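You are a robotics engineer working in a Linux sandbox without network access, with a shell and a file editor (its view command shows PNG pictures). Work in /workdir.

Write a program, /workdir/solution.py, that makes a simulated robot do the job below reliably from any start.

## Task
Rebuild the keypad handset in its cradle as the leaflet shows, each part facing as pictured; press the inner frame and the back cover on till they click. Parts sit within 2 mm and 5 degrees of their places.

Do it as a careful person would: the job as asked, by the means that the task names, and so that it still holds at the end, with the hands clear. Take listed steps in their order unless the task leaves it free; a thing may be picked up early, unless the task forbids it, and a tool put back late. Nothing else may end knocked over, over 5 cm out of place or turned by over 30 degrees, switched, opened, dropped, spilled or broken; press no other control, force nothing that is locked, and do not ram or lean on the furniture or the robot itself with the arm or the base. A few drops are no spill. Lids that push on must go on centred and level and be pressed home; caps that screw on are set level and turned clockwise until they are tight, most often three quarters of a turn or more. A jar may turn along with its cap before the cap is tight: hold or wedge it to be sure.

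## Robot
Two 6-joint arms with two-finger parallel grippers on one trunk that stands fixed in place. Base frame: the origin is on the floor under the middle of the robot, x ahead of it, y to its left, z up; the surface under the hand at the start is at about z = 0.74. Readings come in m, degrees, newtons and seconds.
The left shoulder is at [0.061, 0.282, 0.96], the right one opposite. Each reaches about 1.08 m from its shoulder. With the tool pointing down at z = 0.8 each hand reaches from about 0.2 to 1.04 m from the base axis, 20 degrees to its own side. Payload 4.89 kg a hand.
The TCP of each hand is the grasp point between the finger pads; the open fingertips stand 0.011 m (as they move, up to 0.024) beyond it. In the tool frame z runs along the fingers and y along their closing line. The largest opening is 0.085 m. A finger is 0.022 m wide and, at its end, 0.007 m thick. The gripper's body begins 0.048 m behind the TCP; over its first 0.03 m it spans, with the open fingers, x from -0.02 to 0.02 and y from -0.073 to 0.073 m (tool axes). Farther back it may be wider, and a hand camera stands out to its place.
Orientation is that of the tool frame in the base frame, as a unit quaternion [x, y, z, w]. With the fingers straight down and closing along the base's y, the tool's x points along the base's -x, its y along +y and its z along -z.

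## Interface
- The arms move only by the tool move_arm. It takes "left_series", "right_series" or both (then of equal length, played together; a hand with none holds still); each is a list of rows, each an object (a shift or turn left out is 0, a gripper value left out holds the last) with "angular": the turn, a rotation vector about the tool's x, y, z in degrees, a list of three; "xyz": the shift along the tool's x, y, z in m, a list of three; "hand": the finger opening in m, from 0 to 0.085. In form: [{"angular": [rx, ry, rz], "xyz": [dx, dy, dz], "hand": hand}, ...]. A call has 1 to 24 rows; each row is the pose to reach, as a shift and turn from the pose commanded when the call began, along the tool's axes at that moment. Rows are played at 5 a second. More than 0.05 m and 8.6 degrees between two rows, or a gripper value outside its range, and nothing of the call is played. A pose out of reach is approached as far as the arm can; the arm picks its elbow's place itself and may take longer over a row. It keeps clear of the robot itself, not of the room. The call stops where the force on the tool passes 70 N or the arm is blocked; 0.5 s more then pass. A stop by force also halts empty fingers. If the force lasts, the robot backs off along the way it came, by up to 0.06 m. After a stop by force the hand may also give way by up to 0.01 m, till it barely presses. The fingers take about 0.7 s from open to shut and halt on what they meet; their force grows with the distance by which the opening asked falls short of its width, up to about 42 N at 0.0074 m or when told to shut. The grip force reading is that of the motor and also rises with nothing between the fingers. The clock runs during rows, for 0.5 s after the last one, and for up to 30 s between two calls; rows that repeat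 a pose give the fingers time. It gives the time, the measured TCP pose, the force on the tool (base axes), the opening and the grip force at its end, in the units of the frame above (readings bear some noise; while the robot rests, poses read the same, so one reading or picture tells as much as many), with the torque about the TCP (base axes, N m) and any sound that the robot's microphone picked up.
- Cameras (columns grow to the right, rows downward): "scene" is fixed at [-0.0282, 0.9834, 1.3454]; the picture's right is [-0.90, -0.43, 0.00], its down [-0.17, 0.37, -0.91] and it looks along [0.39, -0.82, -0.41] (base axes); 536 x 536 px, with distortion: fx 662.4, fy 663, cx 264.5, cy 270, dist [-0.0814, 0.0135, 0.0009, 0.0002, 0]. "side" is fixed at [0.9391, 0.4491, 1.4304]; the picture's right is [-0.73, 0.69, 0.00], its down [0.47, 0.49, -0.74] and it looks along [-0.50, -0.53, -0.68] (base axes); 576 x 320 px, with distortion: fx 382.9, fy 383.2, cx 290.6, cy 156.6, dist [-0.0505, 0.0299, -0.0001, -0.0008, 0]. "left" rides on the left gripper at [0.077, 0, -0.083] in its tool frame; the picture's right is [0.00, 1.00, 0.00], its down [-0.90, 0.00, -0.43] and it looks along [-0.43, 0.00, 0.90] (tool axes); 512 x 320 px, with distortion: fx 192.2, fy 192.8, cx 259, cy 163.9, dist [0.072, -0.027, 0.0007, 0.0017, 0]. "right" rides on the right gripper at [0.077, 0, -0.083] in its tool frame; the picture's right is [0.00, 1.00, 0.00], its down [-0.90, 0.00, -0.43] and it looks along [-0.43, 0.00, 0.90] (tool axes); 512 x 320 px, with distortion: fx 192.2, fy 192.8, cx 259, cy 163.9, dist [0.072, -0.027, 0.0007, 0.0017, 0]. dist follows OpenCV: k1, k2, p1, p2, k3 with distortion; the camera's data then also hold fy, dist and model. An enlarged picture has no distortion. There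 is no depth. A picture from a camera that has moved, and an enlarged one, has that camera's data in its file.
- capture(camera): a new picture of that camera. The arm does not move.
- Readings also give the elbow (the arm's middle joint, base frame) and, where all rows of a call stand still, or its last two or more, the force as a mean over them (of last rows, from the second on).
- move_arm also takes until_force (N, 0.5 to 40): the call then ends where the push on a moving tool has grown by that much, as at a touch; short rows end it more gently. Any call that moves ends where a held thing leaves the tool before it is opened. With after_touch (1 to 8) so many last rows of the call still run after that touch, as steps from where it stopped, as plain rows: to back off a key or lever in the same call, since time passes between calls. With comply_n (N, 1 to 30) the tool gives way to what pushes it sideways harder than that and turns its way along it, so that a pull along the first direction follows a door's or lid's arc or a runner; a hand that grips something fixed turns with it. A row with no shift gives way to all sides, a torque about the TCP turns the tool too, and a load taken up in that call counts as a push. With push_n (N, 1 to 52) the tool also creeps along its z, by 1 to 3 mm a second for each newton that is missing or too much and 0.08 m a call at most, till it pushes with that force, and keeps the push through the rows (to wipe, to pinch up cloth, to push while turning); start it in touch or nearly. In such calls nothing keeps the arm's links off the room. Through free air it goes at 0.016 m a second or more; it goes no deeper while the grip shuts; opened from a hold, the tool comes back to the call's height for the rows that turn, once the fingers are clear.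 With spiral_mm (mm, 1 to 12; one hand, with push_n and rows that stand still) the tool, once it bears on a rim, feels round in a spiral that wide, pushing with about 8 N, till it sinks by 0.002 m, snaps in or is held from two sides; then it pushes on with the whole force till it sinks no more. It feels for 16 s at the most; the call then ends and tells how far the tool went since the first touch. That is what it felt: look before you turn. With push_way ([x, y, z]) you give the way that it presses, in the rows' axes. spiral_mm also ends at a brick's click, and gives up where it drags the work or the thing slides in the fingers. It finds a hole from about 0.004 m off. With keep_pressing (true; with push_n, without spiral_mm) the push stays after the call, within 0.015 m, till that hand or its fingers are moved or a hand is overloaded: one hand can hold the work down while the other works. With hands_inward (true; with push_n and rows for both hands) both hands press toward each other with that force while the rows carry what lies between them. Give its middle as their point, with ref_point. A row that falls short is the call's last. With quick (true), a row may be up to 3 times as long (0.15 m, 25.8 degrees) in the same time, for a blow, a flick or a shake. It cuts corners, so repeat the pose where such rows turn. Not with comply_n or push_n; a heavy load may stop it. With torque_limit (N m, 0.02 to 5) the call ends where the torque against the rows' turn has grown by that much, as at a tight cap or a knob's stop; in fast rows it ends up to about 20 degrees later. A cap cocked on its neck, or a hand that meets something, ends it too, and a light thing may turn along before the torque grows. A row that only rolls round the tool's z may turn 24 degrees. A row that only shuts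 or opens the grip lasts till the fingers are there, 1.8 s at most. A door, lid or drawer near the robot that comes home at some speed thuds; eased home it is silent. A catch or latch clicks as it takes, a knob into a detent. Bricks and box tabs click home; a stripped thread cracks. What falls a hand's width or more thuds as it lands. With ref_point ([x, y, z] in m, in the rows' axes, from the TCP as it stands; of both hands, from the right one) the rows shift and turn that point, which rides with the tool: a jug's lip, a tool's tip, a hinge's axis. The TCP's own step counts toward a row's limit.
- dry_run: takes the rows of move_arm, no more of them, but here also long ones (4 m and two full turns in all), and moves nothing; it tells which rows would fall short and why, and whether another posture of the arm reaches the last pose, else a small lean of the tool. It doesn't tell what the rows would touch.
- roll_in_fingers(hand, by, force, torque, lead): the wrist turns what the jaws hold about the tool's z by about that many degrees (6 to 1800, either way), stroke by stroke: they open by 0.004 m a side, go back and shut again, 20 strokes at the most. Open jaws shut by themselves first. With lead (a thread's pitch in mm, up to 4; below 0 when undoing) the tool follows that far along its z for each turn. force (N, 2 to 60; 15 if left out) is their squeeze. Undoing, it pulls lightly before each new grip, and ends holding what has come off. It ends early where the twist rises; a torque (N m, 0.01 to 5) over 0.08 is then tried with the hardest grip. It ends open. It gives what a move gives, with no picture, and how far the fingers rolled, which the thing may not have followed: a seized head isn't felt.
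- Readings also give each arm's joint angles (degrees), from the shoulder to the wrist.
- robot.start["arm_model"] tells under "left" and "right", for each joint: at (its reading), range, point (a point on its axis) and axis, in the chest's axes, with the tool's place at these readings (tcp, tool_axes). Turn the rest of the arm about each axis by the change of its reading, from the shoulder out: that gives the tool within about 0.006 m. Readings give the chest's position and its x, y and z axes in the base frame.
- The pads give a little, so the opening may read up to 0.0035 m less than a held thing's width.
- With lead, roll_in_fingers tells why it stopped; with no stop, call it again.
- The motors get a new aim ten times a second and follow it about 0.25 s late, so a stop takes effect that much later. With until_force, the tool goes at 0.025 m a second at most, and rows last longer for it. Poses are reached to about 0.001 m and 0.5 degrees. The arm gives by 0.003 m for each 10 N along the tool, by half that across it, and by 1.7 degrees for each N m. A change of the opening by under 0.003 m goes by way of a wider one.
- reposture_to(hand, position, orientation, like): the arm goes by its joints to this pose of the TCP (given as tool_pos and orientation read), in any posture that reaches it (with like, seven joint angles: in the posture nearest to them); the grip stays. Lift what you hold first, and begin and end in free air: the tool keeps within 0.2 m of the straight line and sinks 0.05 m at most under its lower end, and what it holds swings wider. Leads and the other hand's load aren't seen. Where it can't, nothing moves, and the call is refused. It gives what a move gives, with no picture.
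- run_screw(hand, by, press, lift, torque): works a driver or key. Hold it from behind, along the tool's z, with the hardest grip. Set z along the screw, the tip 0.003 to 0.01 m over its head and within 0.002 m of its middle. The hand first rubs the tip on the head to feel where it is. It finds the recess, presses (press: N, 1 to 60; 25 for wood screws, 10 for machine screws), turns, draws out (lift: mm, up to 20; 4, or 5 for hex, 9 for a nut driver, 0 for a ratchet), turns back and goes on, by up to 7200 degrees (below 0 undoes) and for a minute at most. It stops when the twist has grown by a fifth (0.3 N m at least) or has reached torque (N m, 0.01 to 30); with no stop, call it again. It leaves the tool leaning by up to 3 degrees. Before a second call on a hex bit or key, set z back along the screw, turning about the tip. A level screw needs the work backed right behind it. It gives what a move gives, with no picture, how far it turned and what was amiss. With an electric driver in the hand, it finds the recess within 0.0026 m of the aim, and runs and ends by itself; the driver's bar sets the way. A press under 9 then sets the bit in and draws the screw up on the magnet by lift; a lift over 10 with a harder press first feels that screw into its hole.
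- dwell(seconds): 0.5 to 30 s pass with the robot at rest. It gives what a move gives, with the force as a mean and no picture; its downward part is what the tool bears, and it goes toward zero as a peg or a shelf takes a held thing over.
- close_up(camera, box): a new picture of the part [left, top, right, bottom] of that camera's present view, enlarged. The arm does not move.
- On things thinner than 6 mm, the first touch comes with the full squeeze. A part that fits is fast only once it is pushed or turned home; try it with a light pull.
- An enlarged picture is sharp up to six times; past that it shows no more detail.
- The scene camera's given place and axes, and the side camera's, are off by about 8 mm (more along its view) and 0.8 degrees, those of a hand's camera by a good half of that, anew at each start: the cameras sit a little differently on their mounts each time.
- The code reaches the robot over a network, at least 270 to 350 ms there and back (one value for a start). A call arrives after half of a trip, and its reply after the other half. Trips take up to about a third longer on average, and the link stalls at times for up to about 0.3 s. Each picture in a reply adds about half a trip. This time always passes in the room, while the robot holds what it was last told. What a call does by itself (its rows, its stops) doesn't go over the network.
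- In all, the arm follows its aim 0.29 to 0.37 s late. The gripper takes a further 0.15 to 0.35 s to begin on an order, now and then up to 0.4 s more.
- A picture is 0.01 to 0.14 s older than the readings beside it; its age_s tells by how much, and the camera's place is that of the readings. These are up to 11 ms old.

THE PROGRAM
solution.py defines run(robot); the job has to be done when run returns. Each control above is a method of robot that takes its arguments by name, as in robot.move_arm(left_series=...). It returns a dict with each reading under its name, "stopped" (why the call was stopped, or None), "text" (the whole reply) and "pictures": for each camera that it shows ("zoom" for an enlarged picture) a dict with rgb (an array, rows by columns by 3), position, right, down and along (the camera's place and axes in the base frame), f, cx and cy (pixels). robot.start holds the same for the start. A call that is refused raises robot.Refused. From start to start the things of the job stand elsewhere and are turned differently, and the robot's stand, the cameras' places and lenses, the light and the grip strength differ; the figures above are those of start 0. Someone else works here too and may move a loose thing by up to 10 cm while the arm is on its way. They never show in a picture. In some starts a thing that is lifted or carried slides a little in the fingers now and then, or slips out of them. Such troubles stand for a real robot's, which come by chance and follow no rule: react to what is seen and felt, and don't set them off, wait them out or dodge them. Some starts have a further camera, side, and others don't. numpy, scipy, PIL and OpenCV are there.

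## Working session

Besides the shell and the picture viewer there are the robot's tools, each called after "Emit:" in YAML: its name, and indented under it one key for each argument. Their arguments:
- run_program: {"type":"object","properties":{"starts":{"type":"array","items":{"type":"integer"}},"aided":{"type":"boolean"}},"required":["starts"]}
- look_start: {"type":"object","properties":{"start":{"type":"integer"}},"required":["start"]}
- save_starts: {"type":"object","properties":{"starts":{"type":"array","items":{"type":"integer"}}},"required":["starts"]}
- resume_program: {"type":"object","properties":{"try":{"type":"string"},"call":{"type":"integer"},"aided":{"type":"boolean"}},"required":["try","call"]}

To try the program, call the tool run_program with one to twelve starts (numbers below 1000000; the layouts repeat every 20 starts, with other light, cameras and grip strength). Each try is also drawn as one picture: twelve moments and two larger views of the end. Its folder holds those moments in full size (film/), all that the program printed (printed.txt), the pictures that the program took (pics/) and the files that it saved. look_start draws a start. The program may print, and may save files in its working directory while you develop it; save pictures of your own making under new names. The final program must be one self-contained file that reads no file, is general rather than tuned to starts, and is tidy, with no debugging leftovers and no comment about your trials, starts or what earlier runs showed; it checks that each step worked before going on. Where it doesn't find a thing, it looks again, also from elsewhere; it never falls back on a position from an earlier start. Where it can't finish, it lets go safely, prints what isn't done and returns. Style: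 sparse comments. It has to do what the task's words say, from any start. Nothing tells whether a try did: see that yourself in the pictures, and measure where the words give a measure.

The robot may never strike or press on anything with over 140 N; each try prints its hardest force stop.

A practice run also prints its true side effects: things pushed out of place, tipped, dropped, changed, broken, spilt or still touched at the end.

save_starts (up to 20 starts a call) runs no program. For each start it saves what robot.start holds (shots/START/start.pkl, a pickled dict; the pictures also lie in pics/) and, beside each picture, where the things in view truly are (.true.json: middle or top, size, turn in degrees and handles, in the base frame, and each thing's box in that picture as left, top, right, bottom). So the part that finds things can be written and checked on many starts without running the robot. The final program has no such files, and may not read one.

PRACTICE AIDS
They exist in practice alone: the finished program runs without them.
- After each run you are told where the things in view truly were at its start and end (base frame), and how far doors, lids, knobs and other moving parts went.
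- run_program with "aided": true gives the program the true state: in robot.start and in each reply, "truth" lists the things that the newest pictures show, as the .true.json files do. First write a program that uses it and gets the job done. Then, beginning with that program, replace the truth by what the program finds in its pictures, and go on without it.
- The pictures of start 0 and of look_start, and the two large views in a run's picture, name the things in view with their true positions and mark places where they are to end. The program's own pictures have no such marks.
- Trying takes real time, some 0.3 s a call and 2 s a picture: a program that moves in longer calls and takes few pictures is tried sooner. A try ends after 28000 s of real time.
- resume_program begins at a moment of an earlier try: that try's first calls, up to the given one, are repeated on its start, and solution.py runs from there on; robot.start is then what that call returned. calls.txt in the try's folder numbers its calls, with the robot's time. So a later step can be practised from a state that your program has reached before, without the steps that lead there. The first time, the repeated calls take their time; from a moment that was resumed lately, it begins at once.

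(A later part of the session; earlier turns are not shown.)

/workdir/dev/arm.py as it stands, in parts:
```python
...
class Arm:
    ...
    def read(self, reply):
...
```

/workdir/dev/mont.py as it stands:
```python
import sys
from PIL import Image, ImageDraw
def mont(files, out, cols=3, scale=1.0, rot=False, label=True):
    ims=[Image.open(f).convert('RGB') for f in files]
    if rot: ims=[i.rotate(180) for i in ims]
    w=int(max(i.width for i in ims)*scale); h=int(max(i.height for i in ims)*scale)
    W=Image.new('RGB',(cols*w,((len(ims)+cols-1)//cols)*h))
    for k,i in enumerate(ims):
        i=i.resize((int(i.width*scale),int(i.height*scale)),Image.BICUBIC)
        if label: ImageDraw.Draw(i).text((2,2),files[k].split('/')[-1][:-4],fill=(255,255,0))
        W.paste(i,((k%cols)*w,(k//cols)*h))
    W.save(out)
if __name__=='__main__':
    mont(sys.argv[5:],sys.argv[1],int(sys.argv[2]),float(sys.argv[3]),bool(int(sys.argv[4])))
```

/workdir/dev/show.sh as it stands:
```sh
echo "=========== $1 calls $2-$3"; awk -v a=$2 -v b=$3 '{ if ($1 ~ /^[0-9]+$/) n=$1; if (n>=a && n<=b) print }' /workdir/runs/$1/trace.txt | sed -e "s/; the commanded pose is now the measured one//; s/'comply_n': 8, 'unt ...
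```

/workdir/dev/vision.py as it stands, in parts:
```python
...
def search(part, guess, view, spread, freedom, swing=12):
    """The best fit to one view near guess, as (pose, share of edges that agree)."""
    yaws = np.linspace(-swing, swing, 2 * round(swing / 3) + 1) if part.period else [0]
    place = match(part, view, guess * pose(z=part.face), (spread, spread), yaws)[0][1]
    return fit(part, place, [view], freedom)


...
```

Emit:
run_program:
  starts: [2,6,7,8,9,11,12,13,14,15,16,17]
  aided: true

```text
start 2: the program ran to its end; ended at 758 s after 443 calls; force stops 0; side effects: none; picture: runs/020_start2/film.png
truly, at the start (base frame, m): white keypad middle [0.363, 0.045, 0.756], turned -90.0 degrees; silver display middle [0.463, 0.045, 0.756], turned -90.0 degrees; small black earpiece middle [0.488, 0.115, 0.756], turned -90.0 degrees; green main board middle [0.413, 0.195, 0.756], turned -90.0 degrees; square phone camera middle [0.413, 0.115, 0.758], turned -90.0 degrees; round vibration motor middle [0.338, 0.115, 0.757], turned -90.0 degrees; gold loudspeaker middle [0.493, -0.22, 0.757], turned -90.0 degrees; orange sim card middle [0.428, -0.22, 0.755], turned -90.0 degrees; yellow battery middle [0.343, -0.22, 0.758], turned -90.0 degrees; grey inner frame middle [0.413, -0.145, 0.759], turned -90.0 degrees; blue back cover middle [0.345, -0.334, 0.755], turned -4.0 degrees; keypad phone leaflet middle [0.717, -0.092, 0.873], turned -89.0 degrees; blue front shell middle [0.413, -0.05, 0.767], turned -90.0 degrees; aluminium cradle middle [0.413, -0.05, 0.757], turned -90.0 degrees; green work board middle [0.413, -0.05, 0.747], turned -90.0 degrees
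truly, at the end (base frame, m): white keypad middle [0.388, -0.05, 0.765], turned -90.0 degrees; silver display middle [0.433, -0.05, 0.765], turned -90.0 degrees; small black earpiece middle [0.462, -0.05, 0.765], turned -90.0 degrees; green main board middle [0.414, -0.05, 0.768], turned -90.0 degrees; square phone camera middle [0.461, -0.051, 0.772], turned -89.0 degrees; gold loudspeaker middle [0.37, -0.05, 0.772], turned -90.0 degrees; orange sim card middle [0.409, -0.05, 0.77], turned -90.0 degrees; yellow battery middle [0.409, -0.051, 0.774], turned -90.0 degrees; grey inner frame middle [0.413, -0.05, 0.772], turned -90.0 degrees; blue back cover middle [0.413, -0.05, 0.771], turned -90.0 degrees

start 6: the program ran to its end; ended at 923 s after 570 calls; force stops 0; side effects: none; picture: runs/020_start6/film.png
truly, at the start (base frame, m): white keypad middle [0.563, 0.145, 0.756], turned -90.0 degrees; silver display middle [0.663, 0.145, 0.756], turned -90.0 degrees; small black earpiece middle [0.688, 0.215, 0.756], turned -90.0 degrees; green main board middle [0.613, 0.295, 0.756], turned -90.0 degrees; square phone camera middle [0.613, 0.215, 0.758], turned -90.0 degrees; round vibration motor middle [0.538, 0.215, 0.757], turned -90.0 degrees; gold loudspeaker middle [0.693, -0.12, 0.757], turned -90.0 degrees; orange sim card middle [0.628, -0.12, 0.755], turned -90.0 degrees; yellow battery middle [0.543, -0.12, 0.758], turned -90.0 degrees; grey inner frame middle [0.613, -0.045, 0.759], turned -90.0 degrees; blue back cover middle [0.632, -0.281, 0.754], turned -125.0 degrees; blue front shell middle [0.613, 0.05, 0.767], turned -90.0 degrees; aluminium cradle middle [0.613, 0.05, 0.757], turned -90.0 degrees; green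 work board middle [0.613, 0.05, 0.747], turned -90.0 degrees
truly, at the end (base frame, m): white keypad middle [0.585, 0.05, 0.765], turned -91.0 degrees; silver display middle [0.63, 0.05, 0.765], turned -90.0 degrees; small black earpiece middle [0.659, 0.05, 0.765], turned -90.0 degrees; green main board middle [0.611, 0.05, 0.768], turned -90.0 degrees; square phone camera middle [0.658, 0.05, 0.772], turned -88.0 degrees; round vibration motor middle [0.643, 0.05, 0.77], turned -88.0 degrees; gold loudspeaker middle [0.568, 0.05, 0.772], turned -90.0 degrees; orange sim card middle [0.606, 0.05, 0.77], turned -90.0 degrees; yellow battery middle [0.606, 0.05, 0.774], turned -90.0 degrees; grey inner frame middle [0.611, 0.05, 0.772], turned -90.0 degrees; blue back cover middle [0.611, 0.05, 0.771], turned -90.0 degrees

start 7: the program ran to its end; ended at 1011 s after 557 calls; force stops 0; side effects: none; picture: runs/020_start7/film.png
truly, at the start (base frame, m): white keypad middle [0.363, 0.145, 0.756], turned -90.0 degrees; silver display middle [0.463, 0.145, 0.756], turned -90.0 degrees; small black earpiece middle [0.488, 0.215, 0.756], turned -90.0 degrees; green main board middle [0.413, 0.295, 0.756], turned -90.0 degrees; square phone camera middle [0.413, 0.215, 0.758], turned -90.0 degrees; round vibration motor middle [0.338, 0.215, 0.757], turned -90.0 degrees; gold loudspeaker middle [0.493, -0.12, 0.757], turned -90.0 degrees; orange sim card middle [0.428, -0.12, 0.755], turned -90.0 degrees; yellow battery middle [0.343, -0.12, 0.758], turned -90.0 degrees; grey inner frame middle [0.413, -0.045, 0.759], turned -90.0 degrees; blue back cover middle [0.369, -0.265, 0.755], turned -170.0 degrees; keypad phone leaflet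 middle [0.703, 0.076, 0.873], turned -91.0 degrees; blue front shell middle [0.413, 0.05, 0.767], turned -90.0 degrees; aluminium cradle middle [0.413, 0.05, 0.757], turned -90.0 degrees; green work board middle [0.413, 0.05, 0.747], turned -90.0 degrees
truly, at the end (base frame, m): white keypad middle [0.387, 0.052, 0.765], turned -91.0 degrees; silver display middle [0.432, 0.052, 0.765], turned -91.0 degrees; small black earpiece middle [0.462, 0.052, 0.765], turned -90.0 degrees; green main board middle [0.413, 0.053, 0.768], turned -91.0 degrees; square phone camera middle [0.461, 0.051, 0.772], turned -91.0 degrees; round vibration motor middle [0.446, 0.052, 0.77], turned -91.0 degrees; gold loudspeaker middle [0.372, 0.054, 0.773], turned -93.0 degrees; orange sim card middle [0.428, -0.12, 0.755], turned -90.0 degrees; yellow battery middle [0.343, -0.12, 0.758], turned -90.0 degrees; grey inner frame middle [0.413, 0.052, 0.772], turned -91.0 degrees; blue back cover middle [0.369, -0.265, 0.755], turned -171.0 degrees
Stopped at the loudspeaker: it slipped out of the fingers. Not fitted: loudspeaker, SIM card, battery, back cover.

start 8: the program ran to its end; ended at 702 s after 445 calls; force stops 0; side effects: none; picture: runs/020_start8/film.png
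truly, at the start (base frame, m): white keypad middle [0.463, 0.145, 0.756], turned -90.0 degrees; silver display middle [0.563, 0.145, 0.756], turned -90.0 degrees; small black earpiece middle [0.588, 0.215, 0.756], turned -90.0 degrees; green main board middle [0.513, 0.295, 0.756], turned -90.0 degrees; square phone camera middle [0.513, 0.215, 0.758], turned -90.0 degrees; round vibration motor middle [0.438, 0.215, 0.757], turned -90.0 degrees; gold loudspeaker middle [0.593, -0.12, 0.757], turned -90.0 degrees; orange sim card middle [0.528, -0.12, 0.755], turned -90.0 degrees; yellow battery middle [0.443, -0.12, 0.758], turned -90.0 degrees; grey inner frame middle [0.513, -0.045, 0.759], turned -90.0 degrees; blue back cover middle [0.471, -0.262, 0.755], turned 38.0 degrees; blue front shell middle [0.513, 0.05, 0.767], turned -90.0 degrees; keypad phone leaflet middle [0.784, 0.011, 0.873], turned -90.0 degrees; aluminium cradle middle [0.513, 0.05, 0.757], turned -90.0 degrees; green work board middle [0.513, 0.05, 0.747], turned -90.0 degrees
truly, at the end (base frame, m): white keypad middle [0.487, 0.05, 0.765], turned -90.0 degrees; silver display middle [0.533, 0.05, 0.765], turned -90.0 degrees; small black earpiece middle [0.562, 0.05, 0.765], turned -90.0 degrees; green main board middle [0.514, 0.05, 0.768], turned -90.0 degrees; square phone camera middle [0.561, 0.05, 0.772], turned -90.0 degrees; round vibration motor middle [0.547, 0.05, 0.77], turned -90.0 degrees; gold loudspeaker middle [0.47, 0.05, 0.772], turned -91.0 degrees; orange sim card middle [0.509, 0.05, 0.77], turned -89.0 degrees; yellow battery middle [0.509, 0.051, 0.774], turned -90.0 degrees; grey inner frame middle [0.513, 0.05, 0.772], turned -90.0 degrees; blue back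 cover middle [0.513, 0.05, 0.771], turned -90.0 degrees

start 9: the program ran to its end; ended at 1306 s after 736 calls; force stops 0; side effects: none; picture: runs/020_start9/film.png
truly, at the start (base frame, m): white keypad middle [0.463, 0.095, 0.756], turned -90.0 degrees; silver display middle [0.563, 0.095, 0.756], turned -90.0 degrees; small black earpiece middle [0.588, 0.165, 0.756], turned -90.0 degrees; green main board middle [0.513, 0.245, 0.756], turned -90.0 degrees; square phone camera middle [0.513, 0.165, 0.758], turned -90.0 degrees; round vibration motor middle [0.438, 0.165, 0.757], turned -90.0 degrees; gold loudspeaker middle [0.593, -0.17, 0.757], turned -90.0 degrees; orange sim card middle [0.528, -0.17, 0.755], turned -90.0 degrees; yellow battery middle [0.443, -0.17, 0.758], turned -90.0 degrees; grey inner frame middle [0.513, -0.095, 0.759], turned -90.0 degrees; blue back cover middle [0.479, -0.284, 0.755], turned -14.0 degrees; blue front shell middle [0.513, 0.0, 0.767], turned -90.0 degrees; aluminium cradle middle [0.513, 0.0, 0.757], turned -90.0 degrees; green work board middle [0.513, 0.0, 0.747], turned -90.0 degrees; keypad phone leaflet middle [0.809, 0.004, 0.873], turned -87.0 degrees
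truly, at the end (base frame, m): white keypad middle [0.487, -0.001, 0.765], turned -90.0 degrees; silver display middle [0.532, 0.0, 0.765], turned -89.0 degrees; small black earpiece middle [0.561, 0.0, 0.765], turned -89.0 degrees; green main board middle [0.513, -0.001, 0.768], turned -89.0 degrees; square phone camera middle [0.561, -0.001, 0.772], turned -89.0 degrees; round vibration motor middle [0.545, -0.001, 0.77], turned -90.0 degrees; gold loudspeaker middle [0.468, 0.0, 0.773], turned -88.0 degrees; orange sim card middle [0.528, -0.17, 0.755], turned -90.0 degrees; yellow battery middle [0.443, -0.17, 0.758], turned -90.0 degrees; grey inner frame middle [0.513, -0.001, 0.772], turned -89.0 degrees; blue back cover middle [0.479, -0.284, 0.755], turned -14.0 degrees
Stopped at the loudspeaker: it could not be brought into its place. Not fitted: loudspeaker, SIM card, battery, back cover.

start 11: the program ran to its end; ended at 887 s after 518 calls; force stops 0; side effects: none; picture: runs/020_start11/film.png
truly, at the start (base frame, m): white keypad middle [0.363, 0.095, 0.756], turned -90.0 degrees; silver display middle [0.463, 0.095, 0.756], turned -90.0 degrees; small black earpiece middle [0.488, 0.165, 0.756], turned -90.0 degrees; green main board middle [0.413, 0.245, 0.756], turned -90.0 degrees; square phone camera middle [0.413, 0.165, 0.758], turned -90.0 degrees; round vibration motor middle [0.338, 0.165, 0.757], turned -90.0 degrees; gold loudspeaker middle [0.493, -0.17, 0.757], turned -90.0 degrees; orange sim card middle [0.428, -0.17, 0.755], turned -90.0 degrees; yellow battery middle [0.343, -0.17, 0.758], turned -90.0 degrees; grey inner frame middle [0.413, -0.095, 0.759], turned -90.0 degrees; blue back cover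 middle [0.507, -0.272, 0.755], turned 146.0 degrees; keypad phone leaflet middle [0.703, 0.046, 0.873], turned -93.0 degrees
truly, at the end (base frame, m): white keypad middle [0.386, 0.001, 0.765], turned -90.0 degrees; silver display middle [0.432, 0.0, 0.765], turned -90.0 degrees; green main board middle [0.412, 0.001, 0.768], turned -90.0 degrees; square phone camera middle [0.46, 0.001, 0.772], turned -91.0 degrees; gold loudspeaker middle [0.369, 0.0, 0.772], turned -90.0 degrees; yellow battery middle [0.408, 0.001, 0.774], turned -90.0 degrees; grey inner frame middle [0.413, 0.0, 0.772], turned -90.0 degrees; blue back cover middle [0.413, 0.0, 0.771], turned -90.0 degrees

start 12: the program ran to its end; ended at 789 s after 485 calls; force stops 0; side effects: none; picture: runs/020_start12/film.png
truly, at the start (base frame, m): white keypad middle [0.363, 0.145, 0.756], turned -90.0 degrees; silver display middle [0.463, 0.145, 0.756], turned -90.0 degrees; small black earpiece middle [0.488, 0.215, 0.756], turned -90.0 degrees; green main board middle [0.413, 0.295, 0.756], turned -90.0 degrees; square phone camera middle [0.413, 0.215, 0.758], turned -90.0 degrees; round vibration motor middle [0.338, 0.215, 0.757], turned -90.0 degrees; gold loudspeaker middle [0.493, -0.12, 0.757], turned -90.0 degrees; orange sim card middle [0.428, -0.12, 0.755], turned -90.0 degrees; yellow battery middle [0.343, -0.12, 0.758], turned -90.0 degrees; grey inner frame middle [0.413, -0.045, 0.759], turned -90.0 degrees; blue back cover middle [0.401, -0.283, 0.753], turned 53.0 degrees; keypad phone leaflet middle [0.7, 0.051, 0.873], turned -87.0 degrees; blue front shell middle [0.413, 0.05, 0.767], turned -90.0 degrees; aluminium cradle middle [0.413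, 0.05, 0.757], turned -90.0 degrees; green work board middle [0.413, 0.05, 0.747], turned -90.0 degrees
truly, at the end (base frame, m): white keypad middle [0.387, 0.05, 0.765], turned -90.0 degrees; silver display middle [0.433, 0.051, 0.765], turned -90.0 degrees; small black earpiece middle [0.462, 0.05, 0.765], turned -91.0 degrees; green main board middle [0.413, 0.051, 0.768], turned -90.0 degrees; square phone camera middle [0.46, 0.051, 0.772], turned -89.0 degrees; round vibration motor middle [0.446, 0.051, 0.77], turned -93.0 degrees; gold loudspeaker middle [0.371, 0.051, 0.772], turned -91.0 degrees; orange sim card middle [0.409, 0.05, 0.77], turned -91.0 degrees; yellow battery middle [0.409, 0.051, 0.774], turned -90.0 degrees; grey inner frame middle [0.414, 0.05, 0.772], turned -90.0 degrees; blue back cover middle [0.414, 0.05, 0.771], turned -90.0 degrees

start 13: the program ran to its end; ended at 1037 s after 558 calls; force stops 0; side effects: none; picture: runs/020_start13/film.png
truly, at the start (base frame, m): white keypad middle [0.363, 0.145, 0.756], turned -90.0 degrees; silver display middle [0.463, 0.145, 0.756], turned -90.0 degrees; small black earpiece middle [0.488, 0.215, 0.756], turned -90.0 degrees; green main board middle [0.413, 0.295, 0.756], turned -90.0 degrees; square phone camera middle [0.413, 0.215, 0.758], turned -90.0 degrees; round vibration motor middle [0.338, 0.215, 0.757], turned -90.0 degrees; gold loudspeaker middle [0.493, -0.12, 0.757], turned -90.0 degrees; orange sim card middle [0.428, -0.12, 0.755], turned -90.0 degrees; yellow battery middle [0.343, -0.12, 0.758], turned -90.0 degrees; grey inner frame middle [0.413, -0.045, 0.759], turned -90.0 degrees; blue back cover middle [0.393, -0.265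, 0.755], turned -161.0 degrees; keypad phone leaflet middle [0.707, 0.07, 0.873], turned -82.0 degrees; blue front shell middle [0.413, 0.05, 0.767], turned -90.0 degrees; aluminium cradle middle [0.413, 0.05, 0.757], turned -90.0 degrees; green work board middle [0.413, 0.05, 0.747], turned -90.0 degrees
truly, at the end (base frame, m): white keypad middle [0.387, 0.05, 0.765], turned -90.0 degrees; silver display middle [0.433, 0.05, 0.765], turned -90.0 degrees; small black earpiece middle [0.461, 0.05, 0.765], turned -90.0 degrees; green main board middle [0.412, 0.049, 0.768], turned -90.0 degrees; square phone camera middle [0.46, 0.05, 0.772], turned -90.0 degrees; round vibration motor middle [0.446, 0.05, 0.77], turned -92.0 degrees; gold loudspeaker middle [0.37, 0.05, 0.772], turned -92.0 degrees; orange sim card middle [0.428, -0.12, 0.755], turned -90.0 degrees; yellow battery middle [0.343, -0.12, 0.758], turned -90.0 degrees; grey inner frame middle [0.413, 0.05, 0.772], turned -90.0 degrees; blue back cover middle [0.393, -0.265, 0.755], turned -161.0 degrees
Stopped at the SIM card: it could not be brought into its place. Not fitted: SIM card, battery, back cover.

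start 14: the program ran to its end; ended at 765 s after 482 calls; force stops 0; side effects: none; picture: runs/020_start14/film.png
truly, at the start (base frame, m): white keypad middle [0.363, 0.145, 0.756], turned -90.0 degrees; silver display middle [0.463, 0.145, 0.756], turned -90.0 degrees; small black earpiece middle [0.488, 0.215, 0.756], turned -90.0 degrees; green main board middle [0.413, 0.295, 0.756], turned -90.0 degrees; square phone camera middle [0.413, 0.215, 0.758], turned -90.0 degrees; round vibration motor middle [0.338, 0.215, 0.757], turned -90.0 degrees; gold loudspeaker middle [0.493, -0.12, 0.757], turned -90.0 degrees; orange sim card middle [0.428, -0.12, 0.755], turned -90.0 degrees; yellow battery middle [0.343, -0.12, 0.758], turned -90.0 degrees; grey inner frame middle [0.413, -0.045, 0.759], turned -90.0 degrees; blue back cover middle [0.433, -0.228, 0.755], turned 87.0 degrees; keypad phone leaflet middle [0.697, 0.037, 0.873], turned -83.0 degrees; blue front shell middle [0.413, 0.05, 0.767], turned -90.0 degrees; aluminium cradle middle [0.413, 0.05, 0.757], turned -90.0 degrees; green work board middle [0.413, 0.05, 0.747], turned -90.0 degrees
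truly, at the end (base frame, m): white keypad middle [0.388, 0.051, 0.765], turned -90.0 degrees; silver display middle [0.433, 0.051, 0.765], turned -90.0 degrees; small black earpiece middle [0.462, 0.051, 0.765], turned -90.0 degrees; green main board middle [0.414, 0.05, 0.768], turned -90.0 degrees; square phone camera middle [0.461, 0.05, 0.772], turned -89.0 degrees; gold loudspeaker middle [0.371, 0.05, 0.772], turned -90.0 degrees; orange sim card middle [0.41, 0.05, 0.77], turned -89.0 degrees; yellow battery middle [0.41, 0.05, 0.774], turned -90.0 degrees; grey inner frame middle [0.414, 0.05, 0.772], turned -90.0 degrees; blue back cover middle [0.414, 0.05, 0.771], turned -90.0 degrees

start 15: the program ran to its end; ended at 780 s after 491 calls; force stops 0; side effects: none; picture: runs/020_start15/film.png
truly, at the start (base frame, m): white keypad middle [0.363, 0.145, 0.756], turned -90.0 degrees; silver display middle [0.463, 0.145, 0.756], turned -90.0 degrees; small black earpiece middle [0.488, 0.215, 0.756], turned -90.0 degrees; green main board middle [0.413, 0.295, 0.756], turned -90.0 degrees; square phone camera middle [0.413, 0.215, 0.758], turned -90.0 degrees; round vibration motor middle [0.338, 0.215, 0.757], turned -90.0 degrees; gold loudspeaker middle [0.493, -0.12, 0.757], turned -90.0 degrees; orange sim card middle [0.428, -0.12, 0.755], turned -90.0 degrees; yellow battery middle [0.343, -0.12, 0.758], turned -90.0 degrees; grey inner frame middle [0.413, -0.045, 0.759], turned -90.0 degrees; blue back cover middle [0.375, -0.228, 0.755], turned 91.0 degrees; keypad phone leaflet middle [0.711, 0.059, 0.873], turned -86.0 degrees; yellow spares carton middle [0.917, -0.422, 0.815], turned -86.0 degrees; white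 spares carton middle [0.92, -0.415, 0.785], turned -93.0 degrees; blue front shell middle [0.413, 0.05, 0.767], turned -90.0 degrees; aluminium cradle middle [0.413, 0.05, 0.757], turned -90.0 degrees
truly, at the end (base frame, m): white keypad middle [0.388, 0.051, 0.765], turned -90.0 degrees; silver display middle [0.433, 0.051, 0.765], turned -89.0 degrees; green main board middle [0.414, 0.05, 0.768], turned -90.0 degrees; square phone camera middle [0.461, 0.051, 0.772], turned -88.0 degrees; gold loudspeaker middle [0.37, 0.051, 0.772], turned -90.0 degrees; orange sim card middle [0.409, 0.05, 0.77], turned -89.0 degrees; yellow battery middle [0.409, 0.05, 0.774], turned -90.0 degrees; grey inner frame middle [0.414, 0.05, 0.772], turned -90.0 degrees; blue back cover middle [0.414, 0.05, 0.771], turned -90.0 degrees

start 16: the program ran to its end; ended at 756 s after 446 calls; force stops 0; side effects: none; picture: runs/020_start16/film.png
truly, at the start (base frame, m): white keypad middle [0.363, 0.145, 0.756], turned -90.0 degrees; silver display middle [0.463, 0.145, 0.756], turned -90.0 degrees; small black earpiece middle [0.488, 0.215, 0.756], turned -90.0 degrees; green main board middle [0.413, 0.295, 0.756], turned -90.0 degrees; square phone camera middle [0.413, 0.215, 0.758], turned -90.0 degrees; round vibration motor middle [0.338, 0.215, 0.757], turned -90.0 degrees; gold loudspeaker middle [0.493, -0.12, 0.757], turned -90.0 degrees; orange sim card middle [0.428, -0.12, 0.755], turned -90.0 degrees; yellow battery middle [0.343, -0.12, 0.758], turned -90.0 degrees; grey inner frame middle [0.413, -0.045, 0.759], turned -90.0 degrees; blue back cover middle [0.453, -0.221, 0.755], turned -83.0 degrees; blue front shell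 middle [0.413, 0.05, 0.767], turned -90.0 degrees; keypad phone leaflet middle [0.677, 0.012, 0.873], turned -92.0 degrees; aluminium cradle middle [0.413, 0.05, 0.757], turned -90.0 degrees; green work board middle [0.413, 0.05, 0.747], turned -90.0 degrees
truly, at the end (base frame, m): white keypad middle [0.388, 0.05, 0.765], turned -90.0 degrees; silver display middle [0.433, 0.05, 0.765], turned -90.0 degrees; small black earpiece middle [0.462, 0.05, 0.765], turned -90.0 degrees; green main board middle [0.414, 0.05, 0.768], turned -90.0 degrees; square phone camera middle [0.461, 0.05, 0.772], turned -90.0 degrees; round vibration motor middle [0.447, 0.05, 0.77], turned -90.0 degrees; gold loudspeaker middle [0.371, 0.05, 0.772], turned -91.0 degrees; orange sim card middle [0.409, 0.05, 0.77], turned -89.0 degrees; yellow battery middle [0.409, 0.05, 0.774], turned -90.0 degrees; grey inner frame middle [0.414, 0.05, 0.772], turned -90.0 degrees; blue back cover middle [0.414, 0.05, 0.771], turned -90.0 degrees; keypad phone leaflet middle [0.677, 0.012, 0.873], turned -92.0 degrees

start 17: the program ran to its end; ended at 1307 s after 777 calls; force stops 0; side effects: none; picture: runs/020_start17/film.png
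truly, at the start (base frame, m): white keypad middle [0.413, 0.145, 0.756], turned -90.0 degrees; silver display middle [0.513, 0.145, 0.756], turned -90.0 degrees; small black earpiece middle [0.538, 0.215, 0.756], turned -90.0 degrees; green main board middle [0.463, 0.295, 0.756], turned -90.0 degrees; square phone camera middle [0.463, 0.215, 0.758], turned -90.0 degrees; round vibration motor middle [0.388, 0.215, 0.757], turned -90.0 degrees; gold loudspeaker middle [0.543, -0.12, 0.757], turned -90.0 degrees; orange sim card middle [0.478, -0.12, 0.755], turned -90.0 degrees; yellow battery middle [0.393, -0.12, 0.758], turned -90.0 degrees; grey inner frame middle [0.463, -0.045, 0.759], turned -90.0 degrees; blue back cover middle [0.42, -0.242, 0.755], turned -53.0 degrees; keypad phone leaflet middle [0.739, -0.026, 0.873], turned -94.0 degrees; blue front shell middle [0.463, 0.05, 0.767], turned -90.0 degrees; aluminium cradle middle [0.463, 0.05, 0.757], turned -90.0 degrees; green work board middle [0.463, 0.05, 0.747], turned -90.0 degrees
truly, at the end (base frame, m): white keypad middle [0.437, 0.051, 0.765], turned -90.0 degrees; silver display middle [0.483, 0.051, 0.765], turned -90.0 degrees; small black earpiece middle [0.512, 0.051, 0.765], turned -90.0 degrees; green main board middle [0.463, 0.05, 0.768], turned -90.0 degrees; square phone camera middle [0.51, 0.05, 0.772], turned -90.0 degrees; round vibration motor middle [0.496, 0.05, 0.77], turned -90.0 degrees; gold loudspeaker middle [0.421, 0.051, 0.772], turned -90.0 degrees; orange sim card middle [0.459, 0.053, 0.771], turned -90.0 degrees; yellow battery middle [0.393, -0.12, 0.758], turned -90.0 degrees; grey inner frame middle [0.463, 0.051, 0.772], turned -90.0 degrees; blue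 back cover middle [0.42, -0.242, 0.755], turned -53.0 degrees; keypad phone leaflet middle [0.739, -0.026, 0.873], turned -94.0 degrees
Stopped at the SIM card: it could not be brought into its place. Not fitted: SIM card, battery, back cover.
```

```bash
cd /workdir; for s in 2 6 7 8 9 11 12 13 14 15 16 17; do echo "=== $s"; grep -hE ">> \((stop|.*Refus)|MISS|SLID|STOPPED|Traceback|met something|NUDGE|WIGGLE" runs/020_start$s/log.txt | cut -c1-130 | head -14; done
```

```text
=== 2
=== 6
[404 v105 618s] NUDGE battery 0.65 [-0.7 -0.7  2. ]
[449 v116 694s] SLID [-0.09 -0.03 -4.36] 0.90 0.23 50.00
[449 v116 694s] WIGGLE <[0.9  0.09 6.44] [ 0.3  -4.25 -0.03]> [-0.8 -0.1  1.3]
[452 v117 702s] SLID [-0.11 -0.01 -4.38] 0.90 0.22 50.00
[454 v118 705s] SLID [-0.07 -0.03 -4.48] 0.89 0.25 50.00
[463 v119 720s] SLID [-0.13  0.14 -7.95] 0.90 0.44 50.00
[463 v119 720s] WIGGLE <[ 0.67 -0.66  4.87] [-0.15 -3.84 -0.04]> [2.9 0.8 1.6]
[466 v120 729s] SLID [-0.07  0.13 -7.9 ] 0.90 0.44 50.00
[468 v121 731s] SLID [-0.1   0.21 -7.76] 0.90 0.44 50.00
[483 v122 757s] SLID [ -0.19   0.42 -11.7 ] 0.90 0.44 50.00
[483 v122 757s] WIGGLE <[-0.28 -0.22  3.29] [-0.26 -3.78 -0.08]> [ 0.9 -0.5  1.9]
[486 v123 765s] SLID [ -0.15   0.68 -10.43] 0.89 0.40 50.00
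[496 v125 784s] NUDGE back cover 0.25 [-0.4  0.5  2.5]
[507 v127 806s] NUDGE back cover 0.25 [-0.1  0.3  3.3]
=== 7
[326 v86 549s] NUDGE loudspeaker 2.00 [-0.6  0.5  2.5]
[339 v89 577s] NUDGE loudspeaker 1.60 [-0.8 -0.2  2.2]
[354 v92 608s] NUDGE loudspeaker 1.50 [-0.8 -1.4  2.6]
[368 v95 637s] NUDGE loudspeaker 1.50 [-0.1  0.9  2.3]
[394 v106 685s] met something [-0.49 -0.49  4.8 ] [0.5 0.7 0.9]
[395 v106 688s] MISS the fingers do not hold it
[405 v108 706s] NUDGE loudspeaker 1.30 [-0.7 -0.4  2.6]
[419 v111 734s] NUDGE loudspeaker 1.70 [-0.3 -0.1  2.9]
[433 v114 764s] NUDGE loudspeaker 1.60 [ 0.4 -0.1  3.1]
[446 v117 792s] NUDGE loudspeaker 1.60 [-0.2 -0.1  1.4]
[476 v130 848s] met something [-0.51  0.33  5.13] [-0.1 -0.2  0.7]
[477 v130 850s] MISS it slipped out of the fingers
[487 v132 868s] NUDGE loudspeaker 1.80 [-0.6  0.5  1.7]
[500 v135 896s] NUDGE loudspeaker 1.70 [ 0.5 -1.1  2.4]
=== 8
=== 9
[329 v86 524s] NUDGE loudspeaker 1.80 [-0.1 -0.3  1.6]
[342 v89 550s] NUDGE loudspeaker 1.80 [0.1 0.2 2.4]
[355 v92 576s] NUDGE loudspeaker 2.00 [-0.1 -0.8  1.9]
[368 v95 602s] NUDGE loudspeaker 2.00 [ 0.1 -0.5  3.5]
[393 v106 646s] met something [ 1.45 -0.36  8.08] [1.1 0.2 2.1]
[393 v106 646s] MISS the fingers met something
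[403 v108 663s] NUDGE loudspeaker 1.90 [ 0.3 -0.5  1.7]
[416 v111 689s] NUDGE loudspeaker 2.20 [-0.3 -0.3  2.8]
[429 v114 715s] NUDGE loudspeaker 1.90 [ 0.3 -1.   2.8]
[442 v117 741s] NUDGE loudspeaker 1.90 [0.  0.1 2. ]
[459 v123 771s] met something [ 1.31 -0.61  8.42] [ 0.  -1.4  2.4]
[459 v123 771s] MISS the fingers met something
[471 v125 791s] NUDGE loudspeaker 1.40 [-0.7  0.5  1.9]
[484 v128 817s] NUDGE loudspeaker 1.60 [-0.2 -1.3  2.4]
=== 11
[328 v86 549s] NUDGE loudspeaker 2.20 [-1.2  0.   2.1]
[342 v89 578s] NUDGE loudspeaker 2.30 [-0.6 -0.1  2.7]
[355 v92 605s] NUDGE loudspeaker 2.10 [-0.2 -0.2  2.7]
[422 v110 718s]    >> (stopped in row 4 (right hand): the held thing left the tool; the commanded pose is now the measured one)
[422 v110 718s] MISS it slipped out of the fingers
[461 v122 781s] NUDGE battery 0.80 [-0.7  0.5  2. ]
=== 12
[212 v58 346s] NUDGE vibration motor -0.25 [0.1 0.6 4.3]
[338 v89 544s] NUDGE loudspeaker 2.35 [-0.2  0.5  2.1]
[427 v111 685s] NUDGE battery 0.65 [ 0.2 -1.8  2.3]
=== 13
[220 v58 364s] NUDGE vibration motor -0.15 [-0.6  0.1  2.8]
[235 v61 391s] NUDGE vibration motor -0.35 [-0.1  0.2  3. ]
[251 v64 419s] NUDGE vibration motor -0.15 [-0.5  0.9  2.1]
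[266 v67 446s] NUDGE vibration motor -0.15 [-0.4  0.3  2.9]
[284 v74 477s] met something [ 0.43 -1.3   4.73] [ 0.  -0.1  1.5]
[285 v74 478s] MISS the fingers do not hold it
[425 v112 713s] MISS it was not found
[452 v124 778s] MISS it was not found
[475 v134 834s] MISS it was not found
[502 v146 899s] MISS it was not found
[525 v156 954s] MISS it was not found
[552 v168 1020s] MISS it was not found
[556 v170 1028s] STOPPED it could not be brought into its place
=== 14
[410 v105 637s] NUDGE battery 0.65 [0.2 0.3 2.6]
[423 v108 659s] NUDGE battery 0.75 [-0.2  0.4  2.1]
=== 15
[365 v95 570s] NUDGE SIM card 1.35 [ 0.5 -0.7  2.7]
[418 v108 650s] NUDGE battery 0.65 [-1.1  0.3  3.6]
[432 v111 674s] NUDGE battery 0.75 [-0.4  0.4  3.4]
=== 16
=== 17
[369 v95 598s] NUDGE SIM card 0.95 [-1.1 -1.7  2. ]
[384 v98 624s] NUDGE SIM card 0.95 [0.2 0.6 2.7]
[399 v101 650s] NUDGE SIM card 1.05 [-0.6  0.   2.9]
[413 v104 674s] NUDGE SIM card 1.25 [0.1 0.1 2.1]
[431 v111 706s] met something [ 0.15 -1.2   5.92] [ 0.  -1.3  2.1]
[431 v111 706s] MISS the fingers met something
[441 v113 723s] NUDGE SIM card 1.15 [-1.  -0.8  2.5]
[456 v116 748s] NUDGE SIM card 1.25 [-1.4 -1.6  2.8]
[471 v119 774s] NUDGE SIM card 1.15 [ 0.  -1.2  3. ]
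[485 v122 798s] NUDGE SIM card 1.15 [-0.7 -0.1  2.9]
[502 v128 828s] met something [ 0.1  -0.32  5.87] [-0.1 -0.5  1.6]
[502 v128 828s] MISS the fingers met something
[512 v130 844s] NUDGE SIM card 1.05 [0.4 0.6 2.4]
[526 v133 868s] NUDGE SIM card 1.05 [-0.8  0.3  2.7]
```

```bash
cd /workdir && python3 - <<'E'
import re,glob,numpy as np
np.set_printoptions(precision=1,suppress=True,linewidth=200,floatmode='fixed',sign=' ')
rows={}
for f in sorted(glob.glob('runs/020_*/log.txt')):
    L=open(f).read().splitlines(); st=f.split('/')[1][9:]
    drop=None
    for i,l in enumerate(L):
        m=re.search(r'(DROP|down) <\[(.*?)\] \[(.*?)\]',l)
        if m and drop is None: drop=np.array([float(v) for v in (m.group(2)+' '+m.group(3)).split()])
        m=re.search(r'RESULT (.*) <\[(.*?)\] \[(.*?)\]',l)
        if m and drop is not None:
            fe=[x for x in L[i+1:i+4] if 'FEEL' in x or 'NUDGE' in x][0]
            rows.setdefault(m.group(1),[]).append((st,drop,np.array([float(v) for v in (m.group(2)+' '+m.group(3)).split()]),re.search(r'(FEEL|NUDGE) \D*?(-?\d\.\d+)',fe).groups()))
            drop=None
for k,v in rows.items():
    print('==',k)
    if k in('loudspeaker','SIM card','vibration motor'):
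        for r in v: print(r[0].rjust(3),r[1],r[2],*r[3])
    else:
        print('  rel',np.mean([r[1] for r in v],0),'res',np.mean([r[2] for r in v],0),'sd',np.std([r[2] for r in v],0),'rise',sorted(float(r[3][1]) for r in v))
E
sh dev/show.sh 020_start9 312 345 | grep -v "close_up\|TRUE [^g]\|TRUE gr" | cut -c1-170
```

```text
== earpiece
  rel [-0.0  0.1  5.5  0.2  0.0  0.1] res [ 0.2  0.1  0.5  0.1  0.2 -0.1] sd [ 0.3  0.2  0.4  0.8  1.1  0.5] rise [-0.1, 0.05, 0.1, 0.1, 0.15, 0.15, 0.2, 0.25, 0.25, 0.25, 0.3, 0.45]
== display
  rel [ 0.1 -0.0  3.4 -0.0  0.1 -0.0] res [ 0.0  0.1  0.2  0.1  0.6 -0.0] sd [ 0.2  0.2  0.3  0.2  0.4  0.1] rise [-0.05, -0.0, -0.0, 0.05, 0.05, 0.05, 0.05, 0.05, 0.2, 0.25, 0.3, 0.3]
== keypad
  rel [ 0.0 -0.2  3.3  0.0  0.1 -0.1] res [ 0.0  0.1  0.2  0.0  0.7 -0.1] sd [ 0.2  0.2  0.3  0.2  0.2  0.2] rise [-0.1, -0.1, -0.05, -0.0, 0.05, 0.15, 0.15, 0.15, 0.2, 0.25, 0.25, 0.3]
== main board
  rel [ 0.1 -0.3  0.8 -0.0  0.0 -0.0] res [ 0.1 -0.2 -0.1  0.1 -0.2  0.0] sd [ 0.3  0.2  0.2  0.3  0.2  0.2] rise [-0.5, -0.45, -0.45, -0.45, -0.4, -0.35, -0.25, -0.25, -0.25, -0.2, -0.2, 0.1]
== vibration motor
 11 [-0.1  0.2  5.8  0.5 -0.3  0.3] [-0.4  0.2 -0.2  0.1  1.4 -0.0] FEEL -0.20
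 12 [-0.0 -0.4  4.5 -0.2  0.4 -0.0] [  2.0  -0.0  -1.2  -0.4 -29.9  -0.1] NUDGE -0.25
 13 [ 0.2  0.0  4.6  0.1 -0.2 -0.3] [-0.8  0.8  0.4 11.8  0.1  0.0] NUDGE -0.15
 14 [-0.1 -0.3  4.7 -0.2 -0.2  0.0] [-0.6 -0.2  1.1  0.9  2.5 -0.0] FEEL -0.15
 15 [ 0.3  0.2  4.4  0.1  0.0 -0.2] [ 0.1 -0.2 -0.0 -0.0  1.9 -0.0] FEEL -0.05
 16 [ 0.3 -0.3  3.7  0.0 -0.2  0.1] [ 0.3  0.3 -0.4 -0.1  1.1 -0.0] FEEL -0.35
 17 [ 0.3  0.0  3.5 -0.0 -0.0 -0.1] [-0.3  0.2 -0.0 -0.1  1.7 -0.0] FEEL -0.15
  2 [-0.1  0.2  4.1  0.3 -0.0  0.1] [-0.2  0.1  0.1  0.1  1.5 -0.0] FEEL -0.10
  6 [ 0.3 -0.3  4.1 -0.3 -0.3  0.1] [-0.3 -0.3  0.3 -0.4  1.8 -0.0] FEEL -0.35
  7 [ 0.4 -0.2  4.7  0.1 -0.4 -0.1] [ 0.3 -0.1 -0.0  0.0  1.3 -0.0] FEEL -0.40
  8 [ 0.2  0.1  4.7  0.2 -0.2 -0.4] [ 0.2  0.2 -0.0  0.2  1.4 -0.0] FEEL -0.40
  9 [-0.2 -0.2  3.8 -0.2  0.0 -0.0] [-0.5  0.0 -0.1 -0.0  1.4 -0.0] FEEL -0.10
== lens
  rel [-0.1  0.0  3.6  0.1  0.1  0.1] res [ 0.0 -0.0  0.4 -0.2 -0.2  0.0] sd [ 0.3  0.3  0.3  0.1  0.3  0.0] rise [-0.85, -0.75, -0.7, -0.65, -0.65, -0.6, -0.55, -0.55, -0.5, -0.5, -0.45, -0.3]
== inner frame
  rel [ 0.1  0.1  0.2  0.1  0.0 -0.1] res [-0.1  0.1  0.8  0.1 -0.1 -0.0] sd [ 0.3  0.2  0.6  0.2  0.2  0.1] rise [0.1, 0.15, 0.15, 0.2, 0.25, 0.3, 0.3, 0.35, 0.45, 0.65, 0.7, 0.85]
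== loudspeaker
 11 [-0.3 -0.1  9.8  0.1  0.1  0.1] [-0.1  4.8  1.7  5.7 -0.5 -0.8] NUDGE 2.20
 12 [-0.2  0.1 10.2  0.6 -0.1 -0.0] [-0.3  0.5  2.5  0.2  0.6 14.9] NUDGE 2.35
 13 [-0.0  0.1  9.3  0.2  0.2  0.2] [ 0.2  0.1  0.8 -0.1  0.4 -2.4] FEEL 0.55
 14 [-0.2  0.0  9.7 -0.5 -0.4  0.1] [-0.5  0.6  1.9 -0.3  0.5 -1.1] FEEL 0.35
 15 [ 0.1 -0.5 10.5 -0.2 -0.2  0.1] [ 0.3  0.3  0.5 -0.1 -0.0  0.1] FEEL 0.35
 16 [ 0.1 -0.2  9.7 -0.2  0.1  0.2] [ 0.3  0.1  0.2  0.2 -0.1 -1.0] FEEL 0.25
 17 [-0.4  0.1  9.6 -0.0  0.1 -0.3] [ 0.2  0.1  0.9 -0.2 -0.3  0.3] FEEL 0.45
  2 [-0.2 -0.2  9.3  0.1 -0.0  0.1] [-0.3  0.4  1.2  0.3  0.1 -0.1] FEEL 0.30
  6 [ 0.3 -0.0  9.4 -0.2 -0.1  0.1] [ 0.1  0.2  0.5  0.4 -0.1 -0.0] FEEL 0.25
  7 [-0.2 -0.3  9.8 -0.1 -0.1  0.2] [ 2.8  2.4  1.4  1.1 -7.7 -1.9] NUDGE 2.00
  8 [ 0.1 -0.0  9.7 -0.2  0.3 -0.1] [ 0.6 -0.0  0.2  0.1 -0.5 -1.6] FEEL 0.40
  9 [ 0.1  0.2 10.2 -0.2  0.0  0.0] [-1.4  3.5  1.3  2.5  4.5  8.2] NUDGE 1.80
== SIM card
 11 [ 0.0  0.4  7.0  0.1  0.0 -0.3] [-0.5  0.1  1.3  0.5  0.6  0.1] FEEL 0.50
 12 [ 0.1 -0.3  6.5 -0.2 -0.1  0.1] [ 0.1 -0.1  0.0 -0.1 -1.3 -0.4] FEEL 0.35
 14 [-0.0  0.4  7.8  0.1  0.0  0.1] [ 0.8  0.5 -0.0  0.5 -1.0  0.3] FEEL 0.25
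 15 [ 0.3 -0.1  7.5 -0.3  0.0  0.1] [ 6.4  0.1  0.4 -0.2 -4.3 -0.0] NUDGE 1.35
 16 [ 0.1  0.4  6.4  0.1 -0.4 -0.1] [-0.9  0.4  1.1  0.7  0.5  1.3] FEEL 0.25
 17 [-0.1 -0.2  6.8  0.2  0.2  0.4] [ 0.4  1.8  0.7  5.5 -0.9  0.1] NUDGE 0.95
  2 [ 0.2  0.1  6.7  0.3  0.5  0.1] [ 0.1 -0.1  0.1  1.1 -0.0 -0.1] FEEL 0.30
  6 [-0.1  0.4  7.2  0.5 -0.0 -0.1] [-0.2 -0.1  0.3 -0.2 -0.4 -1.2] FEEL 0.25
  8 [-0.1 -0.1  6.2  0.0  0.1  0.1] [-0.2 -0.0  0.3  1.4  0.2  0.8] FEEL 0.10
== battery
  rel [ 0.1  0.1  1.1  0.1  0.1  0.0] res [-0.2  0.1  0.9 -0.1  0.5  0.1] sd [ 0.2  0.3  0.2  0.2  0.3  0.3] rise [0.5, 0.55, 0.6, 0.65, 0.65, 0.65, 0.65, 0.8]
== back cover
  rel [-0.2 -0.1  1.1  0.0 -0.5 -0.0] res [-1.0 -0.1  0.8  0.0 -0.1 -0.1] sd [ 1.1  0.3  0.6  0.3  0.3  0.2] rise [-0.05, -0.0, 0.1, 0.15, 0.15, 0.25, 0.35, 0.5, 1.35]
=========== 020_start9 calls 312-345
      TRUE gold loudspeaker [470.   0. 788.] (-90.0, 0)
313 498.0 right 2 [-0.4   0.09  6.62] [0. 0. 0.] None {C} -> [470.2   0.3 801.6] [0.1, -0.2, 0.2] 0.0203 6.5 []
314 499.3 right 2 [-0.18  0.02  0.05] [ 0.23 -0.15  0.  ] None {C} -> [470.9   0.7 801.4] [0.5, -1.1, 0.0] 0.0203 6.8 []
315 500.7 right 2 [ 0.11 -0.12 -0.03] [ 0.26 -0.15  0.  ] None {C} -> [470.7   0.7 801.7] [0.1, -1.1, 0.4] 0.0203 7.1 []
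316 502.1 right 2 [ 0.03 -0.09  0.05] [-0.29 -0.15  0.  ] None {C} -> [470.7   0.6 801.8] [-0.3, -0.6, -0.7] 0.0203 7.3 []
317 504.1 right 2 [0. 0. 0.] [0. 0. 0.] 0.021 {} -> [470.6   0.7 801.8] [0.0, -0.5, 0.9] 0.0235 0.0 []
318 505.7 right 2 [0. 0. 0.] [0. 0. 0.] 0.0245 {} -> [470.6   0.7 801.8] [0.0, -0.3, -0.2] 0.0247 0.0 []
319 507.4 right 4 [ -0.1   -0.02 -12.  ] [0. 0. 0.] None {C} -> [470.3   0.5 813.3] [-0.3, 0.2, -0.3] 0.0247 0.1 []
320 509.7 right 3 [-0.44 -0.34 -5.4 ] [0.   0.46 0.23] 0.07 {} -> [471.   -1.1 819.1] [-0.5, 1.0, 0.3] 0.0704 0.0 []
      TRUE gold loudspeaker [469.   4. 773.] (-82.0, 6)
322 511.9 right 4 [-44.69   1.07   0.18] [ 0.22 -0.3   0.2 ] 0.07 {} -> [514.6   1.  818.4] [0.4, -0.3, 0.2] 0.0704 0.2 []
324 515.7 right 11 [45.36  2.41  4.54] [-0.25  0.08 81.39] 0.0 {} -> [470.    3.5 813.9] [0.0, 0.1, -0.1] 0.0002 18.9 []
325 517.3 right 3 [ 0.28 -0.71  4.76] [-0.01  0.16  0.14] 0.0 {} -> [469.6   4.8 809.7] [1.1, 0.0, 0.6] 0.0002 19.1 []
326 518.6 right 2 [-1.1  -0.49  7.56] [0. 0. 0.] None {C} -> [470.3   3.  802.2] [-0.1, 0.2, -0.2] 0.0002 19.7 []
327 520.0 right 2 [ 0.4  -0.47  0.03] [-0.23 -0.15  0.  ] None {C} -> [469.3   3.4 801.8] [-0.2, -0.1, -0.3] 0.0002 19.3 []
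328 522.0 right 5 [0. 0. 0.] [0. 0. 0.] None {'push_n': 2.5} -> [469.5   3.5 798.5] [0.0, -0.5, 4.0] 0.0002 14.0 []
329 523.9 right 5 [0. 0. 0.] [0. 0. 0.] None {'push_n': 2.5} -> [469.5   3.6 798.6] [-0.1, -0.3, 1.6] 0.0002 13.8 []
330 529.1 right 21 [-4.06  1.5  -0.02] [0.   0.   8.15] None {'push_n': 2} -> [471.4  -0.6 798.2] [0.6, -0.4, 2.9] 0.0002 19.1 []
331 530.7 right 3 [  0.06   0.11 -15.  ] [0. 0. 0.] None {} -> [470.6   0.4 812.4] [0.2, 1.0, -0.5] 0.0002 19.7 []
332 534.5 right 14 [ -0.3   88.22 -16.02] [  0.51   0.13 -89.84] 0.07 {} -> [558.9  -0.2 828.8] [0.1, 1.1, 0.9] 0.0698 0.1 []
      TRUE gold loudspeaker [469.   3. 773.] (-82.0, 6)
334 536.9 right 5 [88.93  0.15  9.77] [-0.21  0.16 -0.14] 0.07 {} -> [467.9  -0.3 820.3] [0.7, -0.2, -0.7] 0.0698 0.0 []
336 539.2 right 4 [-47.08   0.65   1.4 ] [ 0.23 -0.21 -0.19] 0.07 {} -> [516.3  -0.2 818.1] [0.4, -0.1, 0.1] 0.0698 0.2 []
338 543.0 right 11 [47.8   3.55  4.01] [-0.15  0.21 82.14] 0.0 {} -> [469.5   3.6 815.1] [0.2, 0.0, -0.5] 0.0 19.3 []
339 544.5 right 3 [-0.25 -1.01  5.95] [-0.24 -0.1   0.06] 0.0 {} -> [468.6   3.2 808.8] [0.6, -0.3, 1.1] 0.0 19.0 []
340 545.9 right 2 [ 0.01 -0.13  6.64] [0. 0. 0.] None {C} -> [468.    3.  802.3] [0.7, 0.1, 0.0] 0.0 19.4 []
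341 547.9 right 5 [0. 0. 0.] [0. 0. 0.] None {'push_n': 2.5} -> [468.1   2.8 798.7] [1.9, -0.6, 2.1] 0.0 14.0 []
342 549.8 right 5 [0. 0. 0.] [0. 0. 0.] None {'push_n': 2.5} -> [468.1   2.8 798.6] [0.1, 0.2, 2.4] 0.0 14.2 []
343 555.0 right 21 [-3.65  1.63  0.  ] [0.  0.  7.9] None {'push_n': 2} -> [470.3  -0.7 798.7] [1.2, -0.5, 0.8] 0.0 19.7 []
344 556.6 right 3 [  0.04   0.04 -15.  ] [0. 0. 0.] None {} -> [470.3  -0.6 813.1] [-0.3, 0.8, 0.2] 0.0 19.6 []
345 560.4 right 14 [  0.77  87.79 -15.44] [  0.38   0.13 -89.92] 0.07 {} -> [557.8   1.2 828.6] [-0.2, 0.6, 0.1] 0.0706 0.0 []
[312 v84 496s] in hand [0.   0.   0.03] 0.95 0.95 20.30
[316 v84 502s] DROP <[ 0.13  0.17 10.21] [-0.23  0.03  0.02]> [470.83   0.33 779.64] [-0.3 -0.6 -0.7] None
[317 v84 504s] down <[ 0.21  0.31 10.21] [-0.11 -0.43  0.02]> [ 0.  -0.5  0.9] 1
[323 v86 512s] find loudspeaker 2 <[469.26   3.66 770.77] [2.54 4.55 8.3 ]> 1.00 0.79
[323 v86 512s] RESULT loudspeaker <[-1.44  3.5   1.34] [2.55 4.55 8.15]>
[329 v86 524s] NUDGE loudspeaker 1.80 [-0.1 -0.3  1.6]
[330 v86 529s]    nudged 1.40
[333 v87 534s] track <[-0.7  -0.03  0.  ] [-0.   -0.    0.01]> 0.77 [513.     0.24 761.93]
[337 v89 539s] find loudspeaker 2 <[468.51   3.22 770.76] [2.54 4.75 8.05]> 1.00 0.81
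[337 v89 539s] RESULT loudspeaker <[-1.49  3.09  1.33] [2.55 4.75 7.89]>
[342 v89 550s] NUDGE loudspeaker 1.80 [0.1 0.2 2.4]
[343 v89 555s]    nudged 1.90
```

```bash
cd /workdir && a=runs/020_start9; b=runs/020_start7; c=runs/020_start17; python3 dev/mont.py /tmp/m.png 3 1 0 $a/v084.png $a/v086.png $a/v089.png $b/v086.png $b/v089.png $b/v095.png $c/v093.png $c/v095.png $c/v101.png
```

```text
(no output)
```

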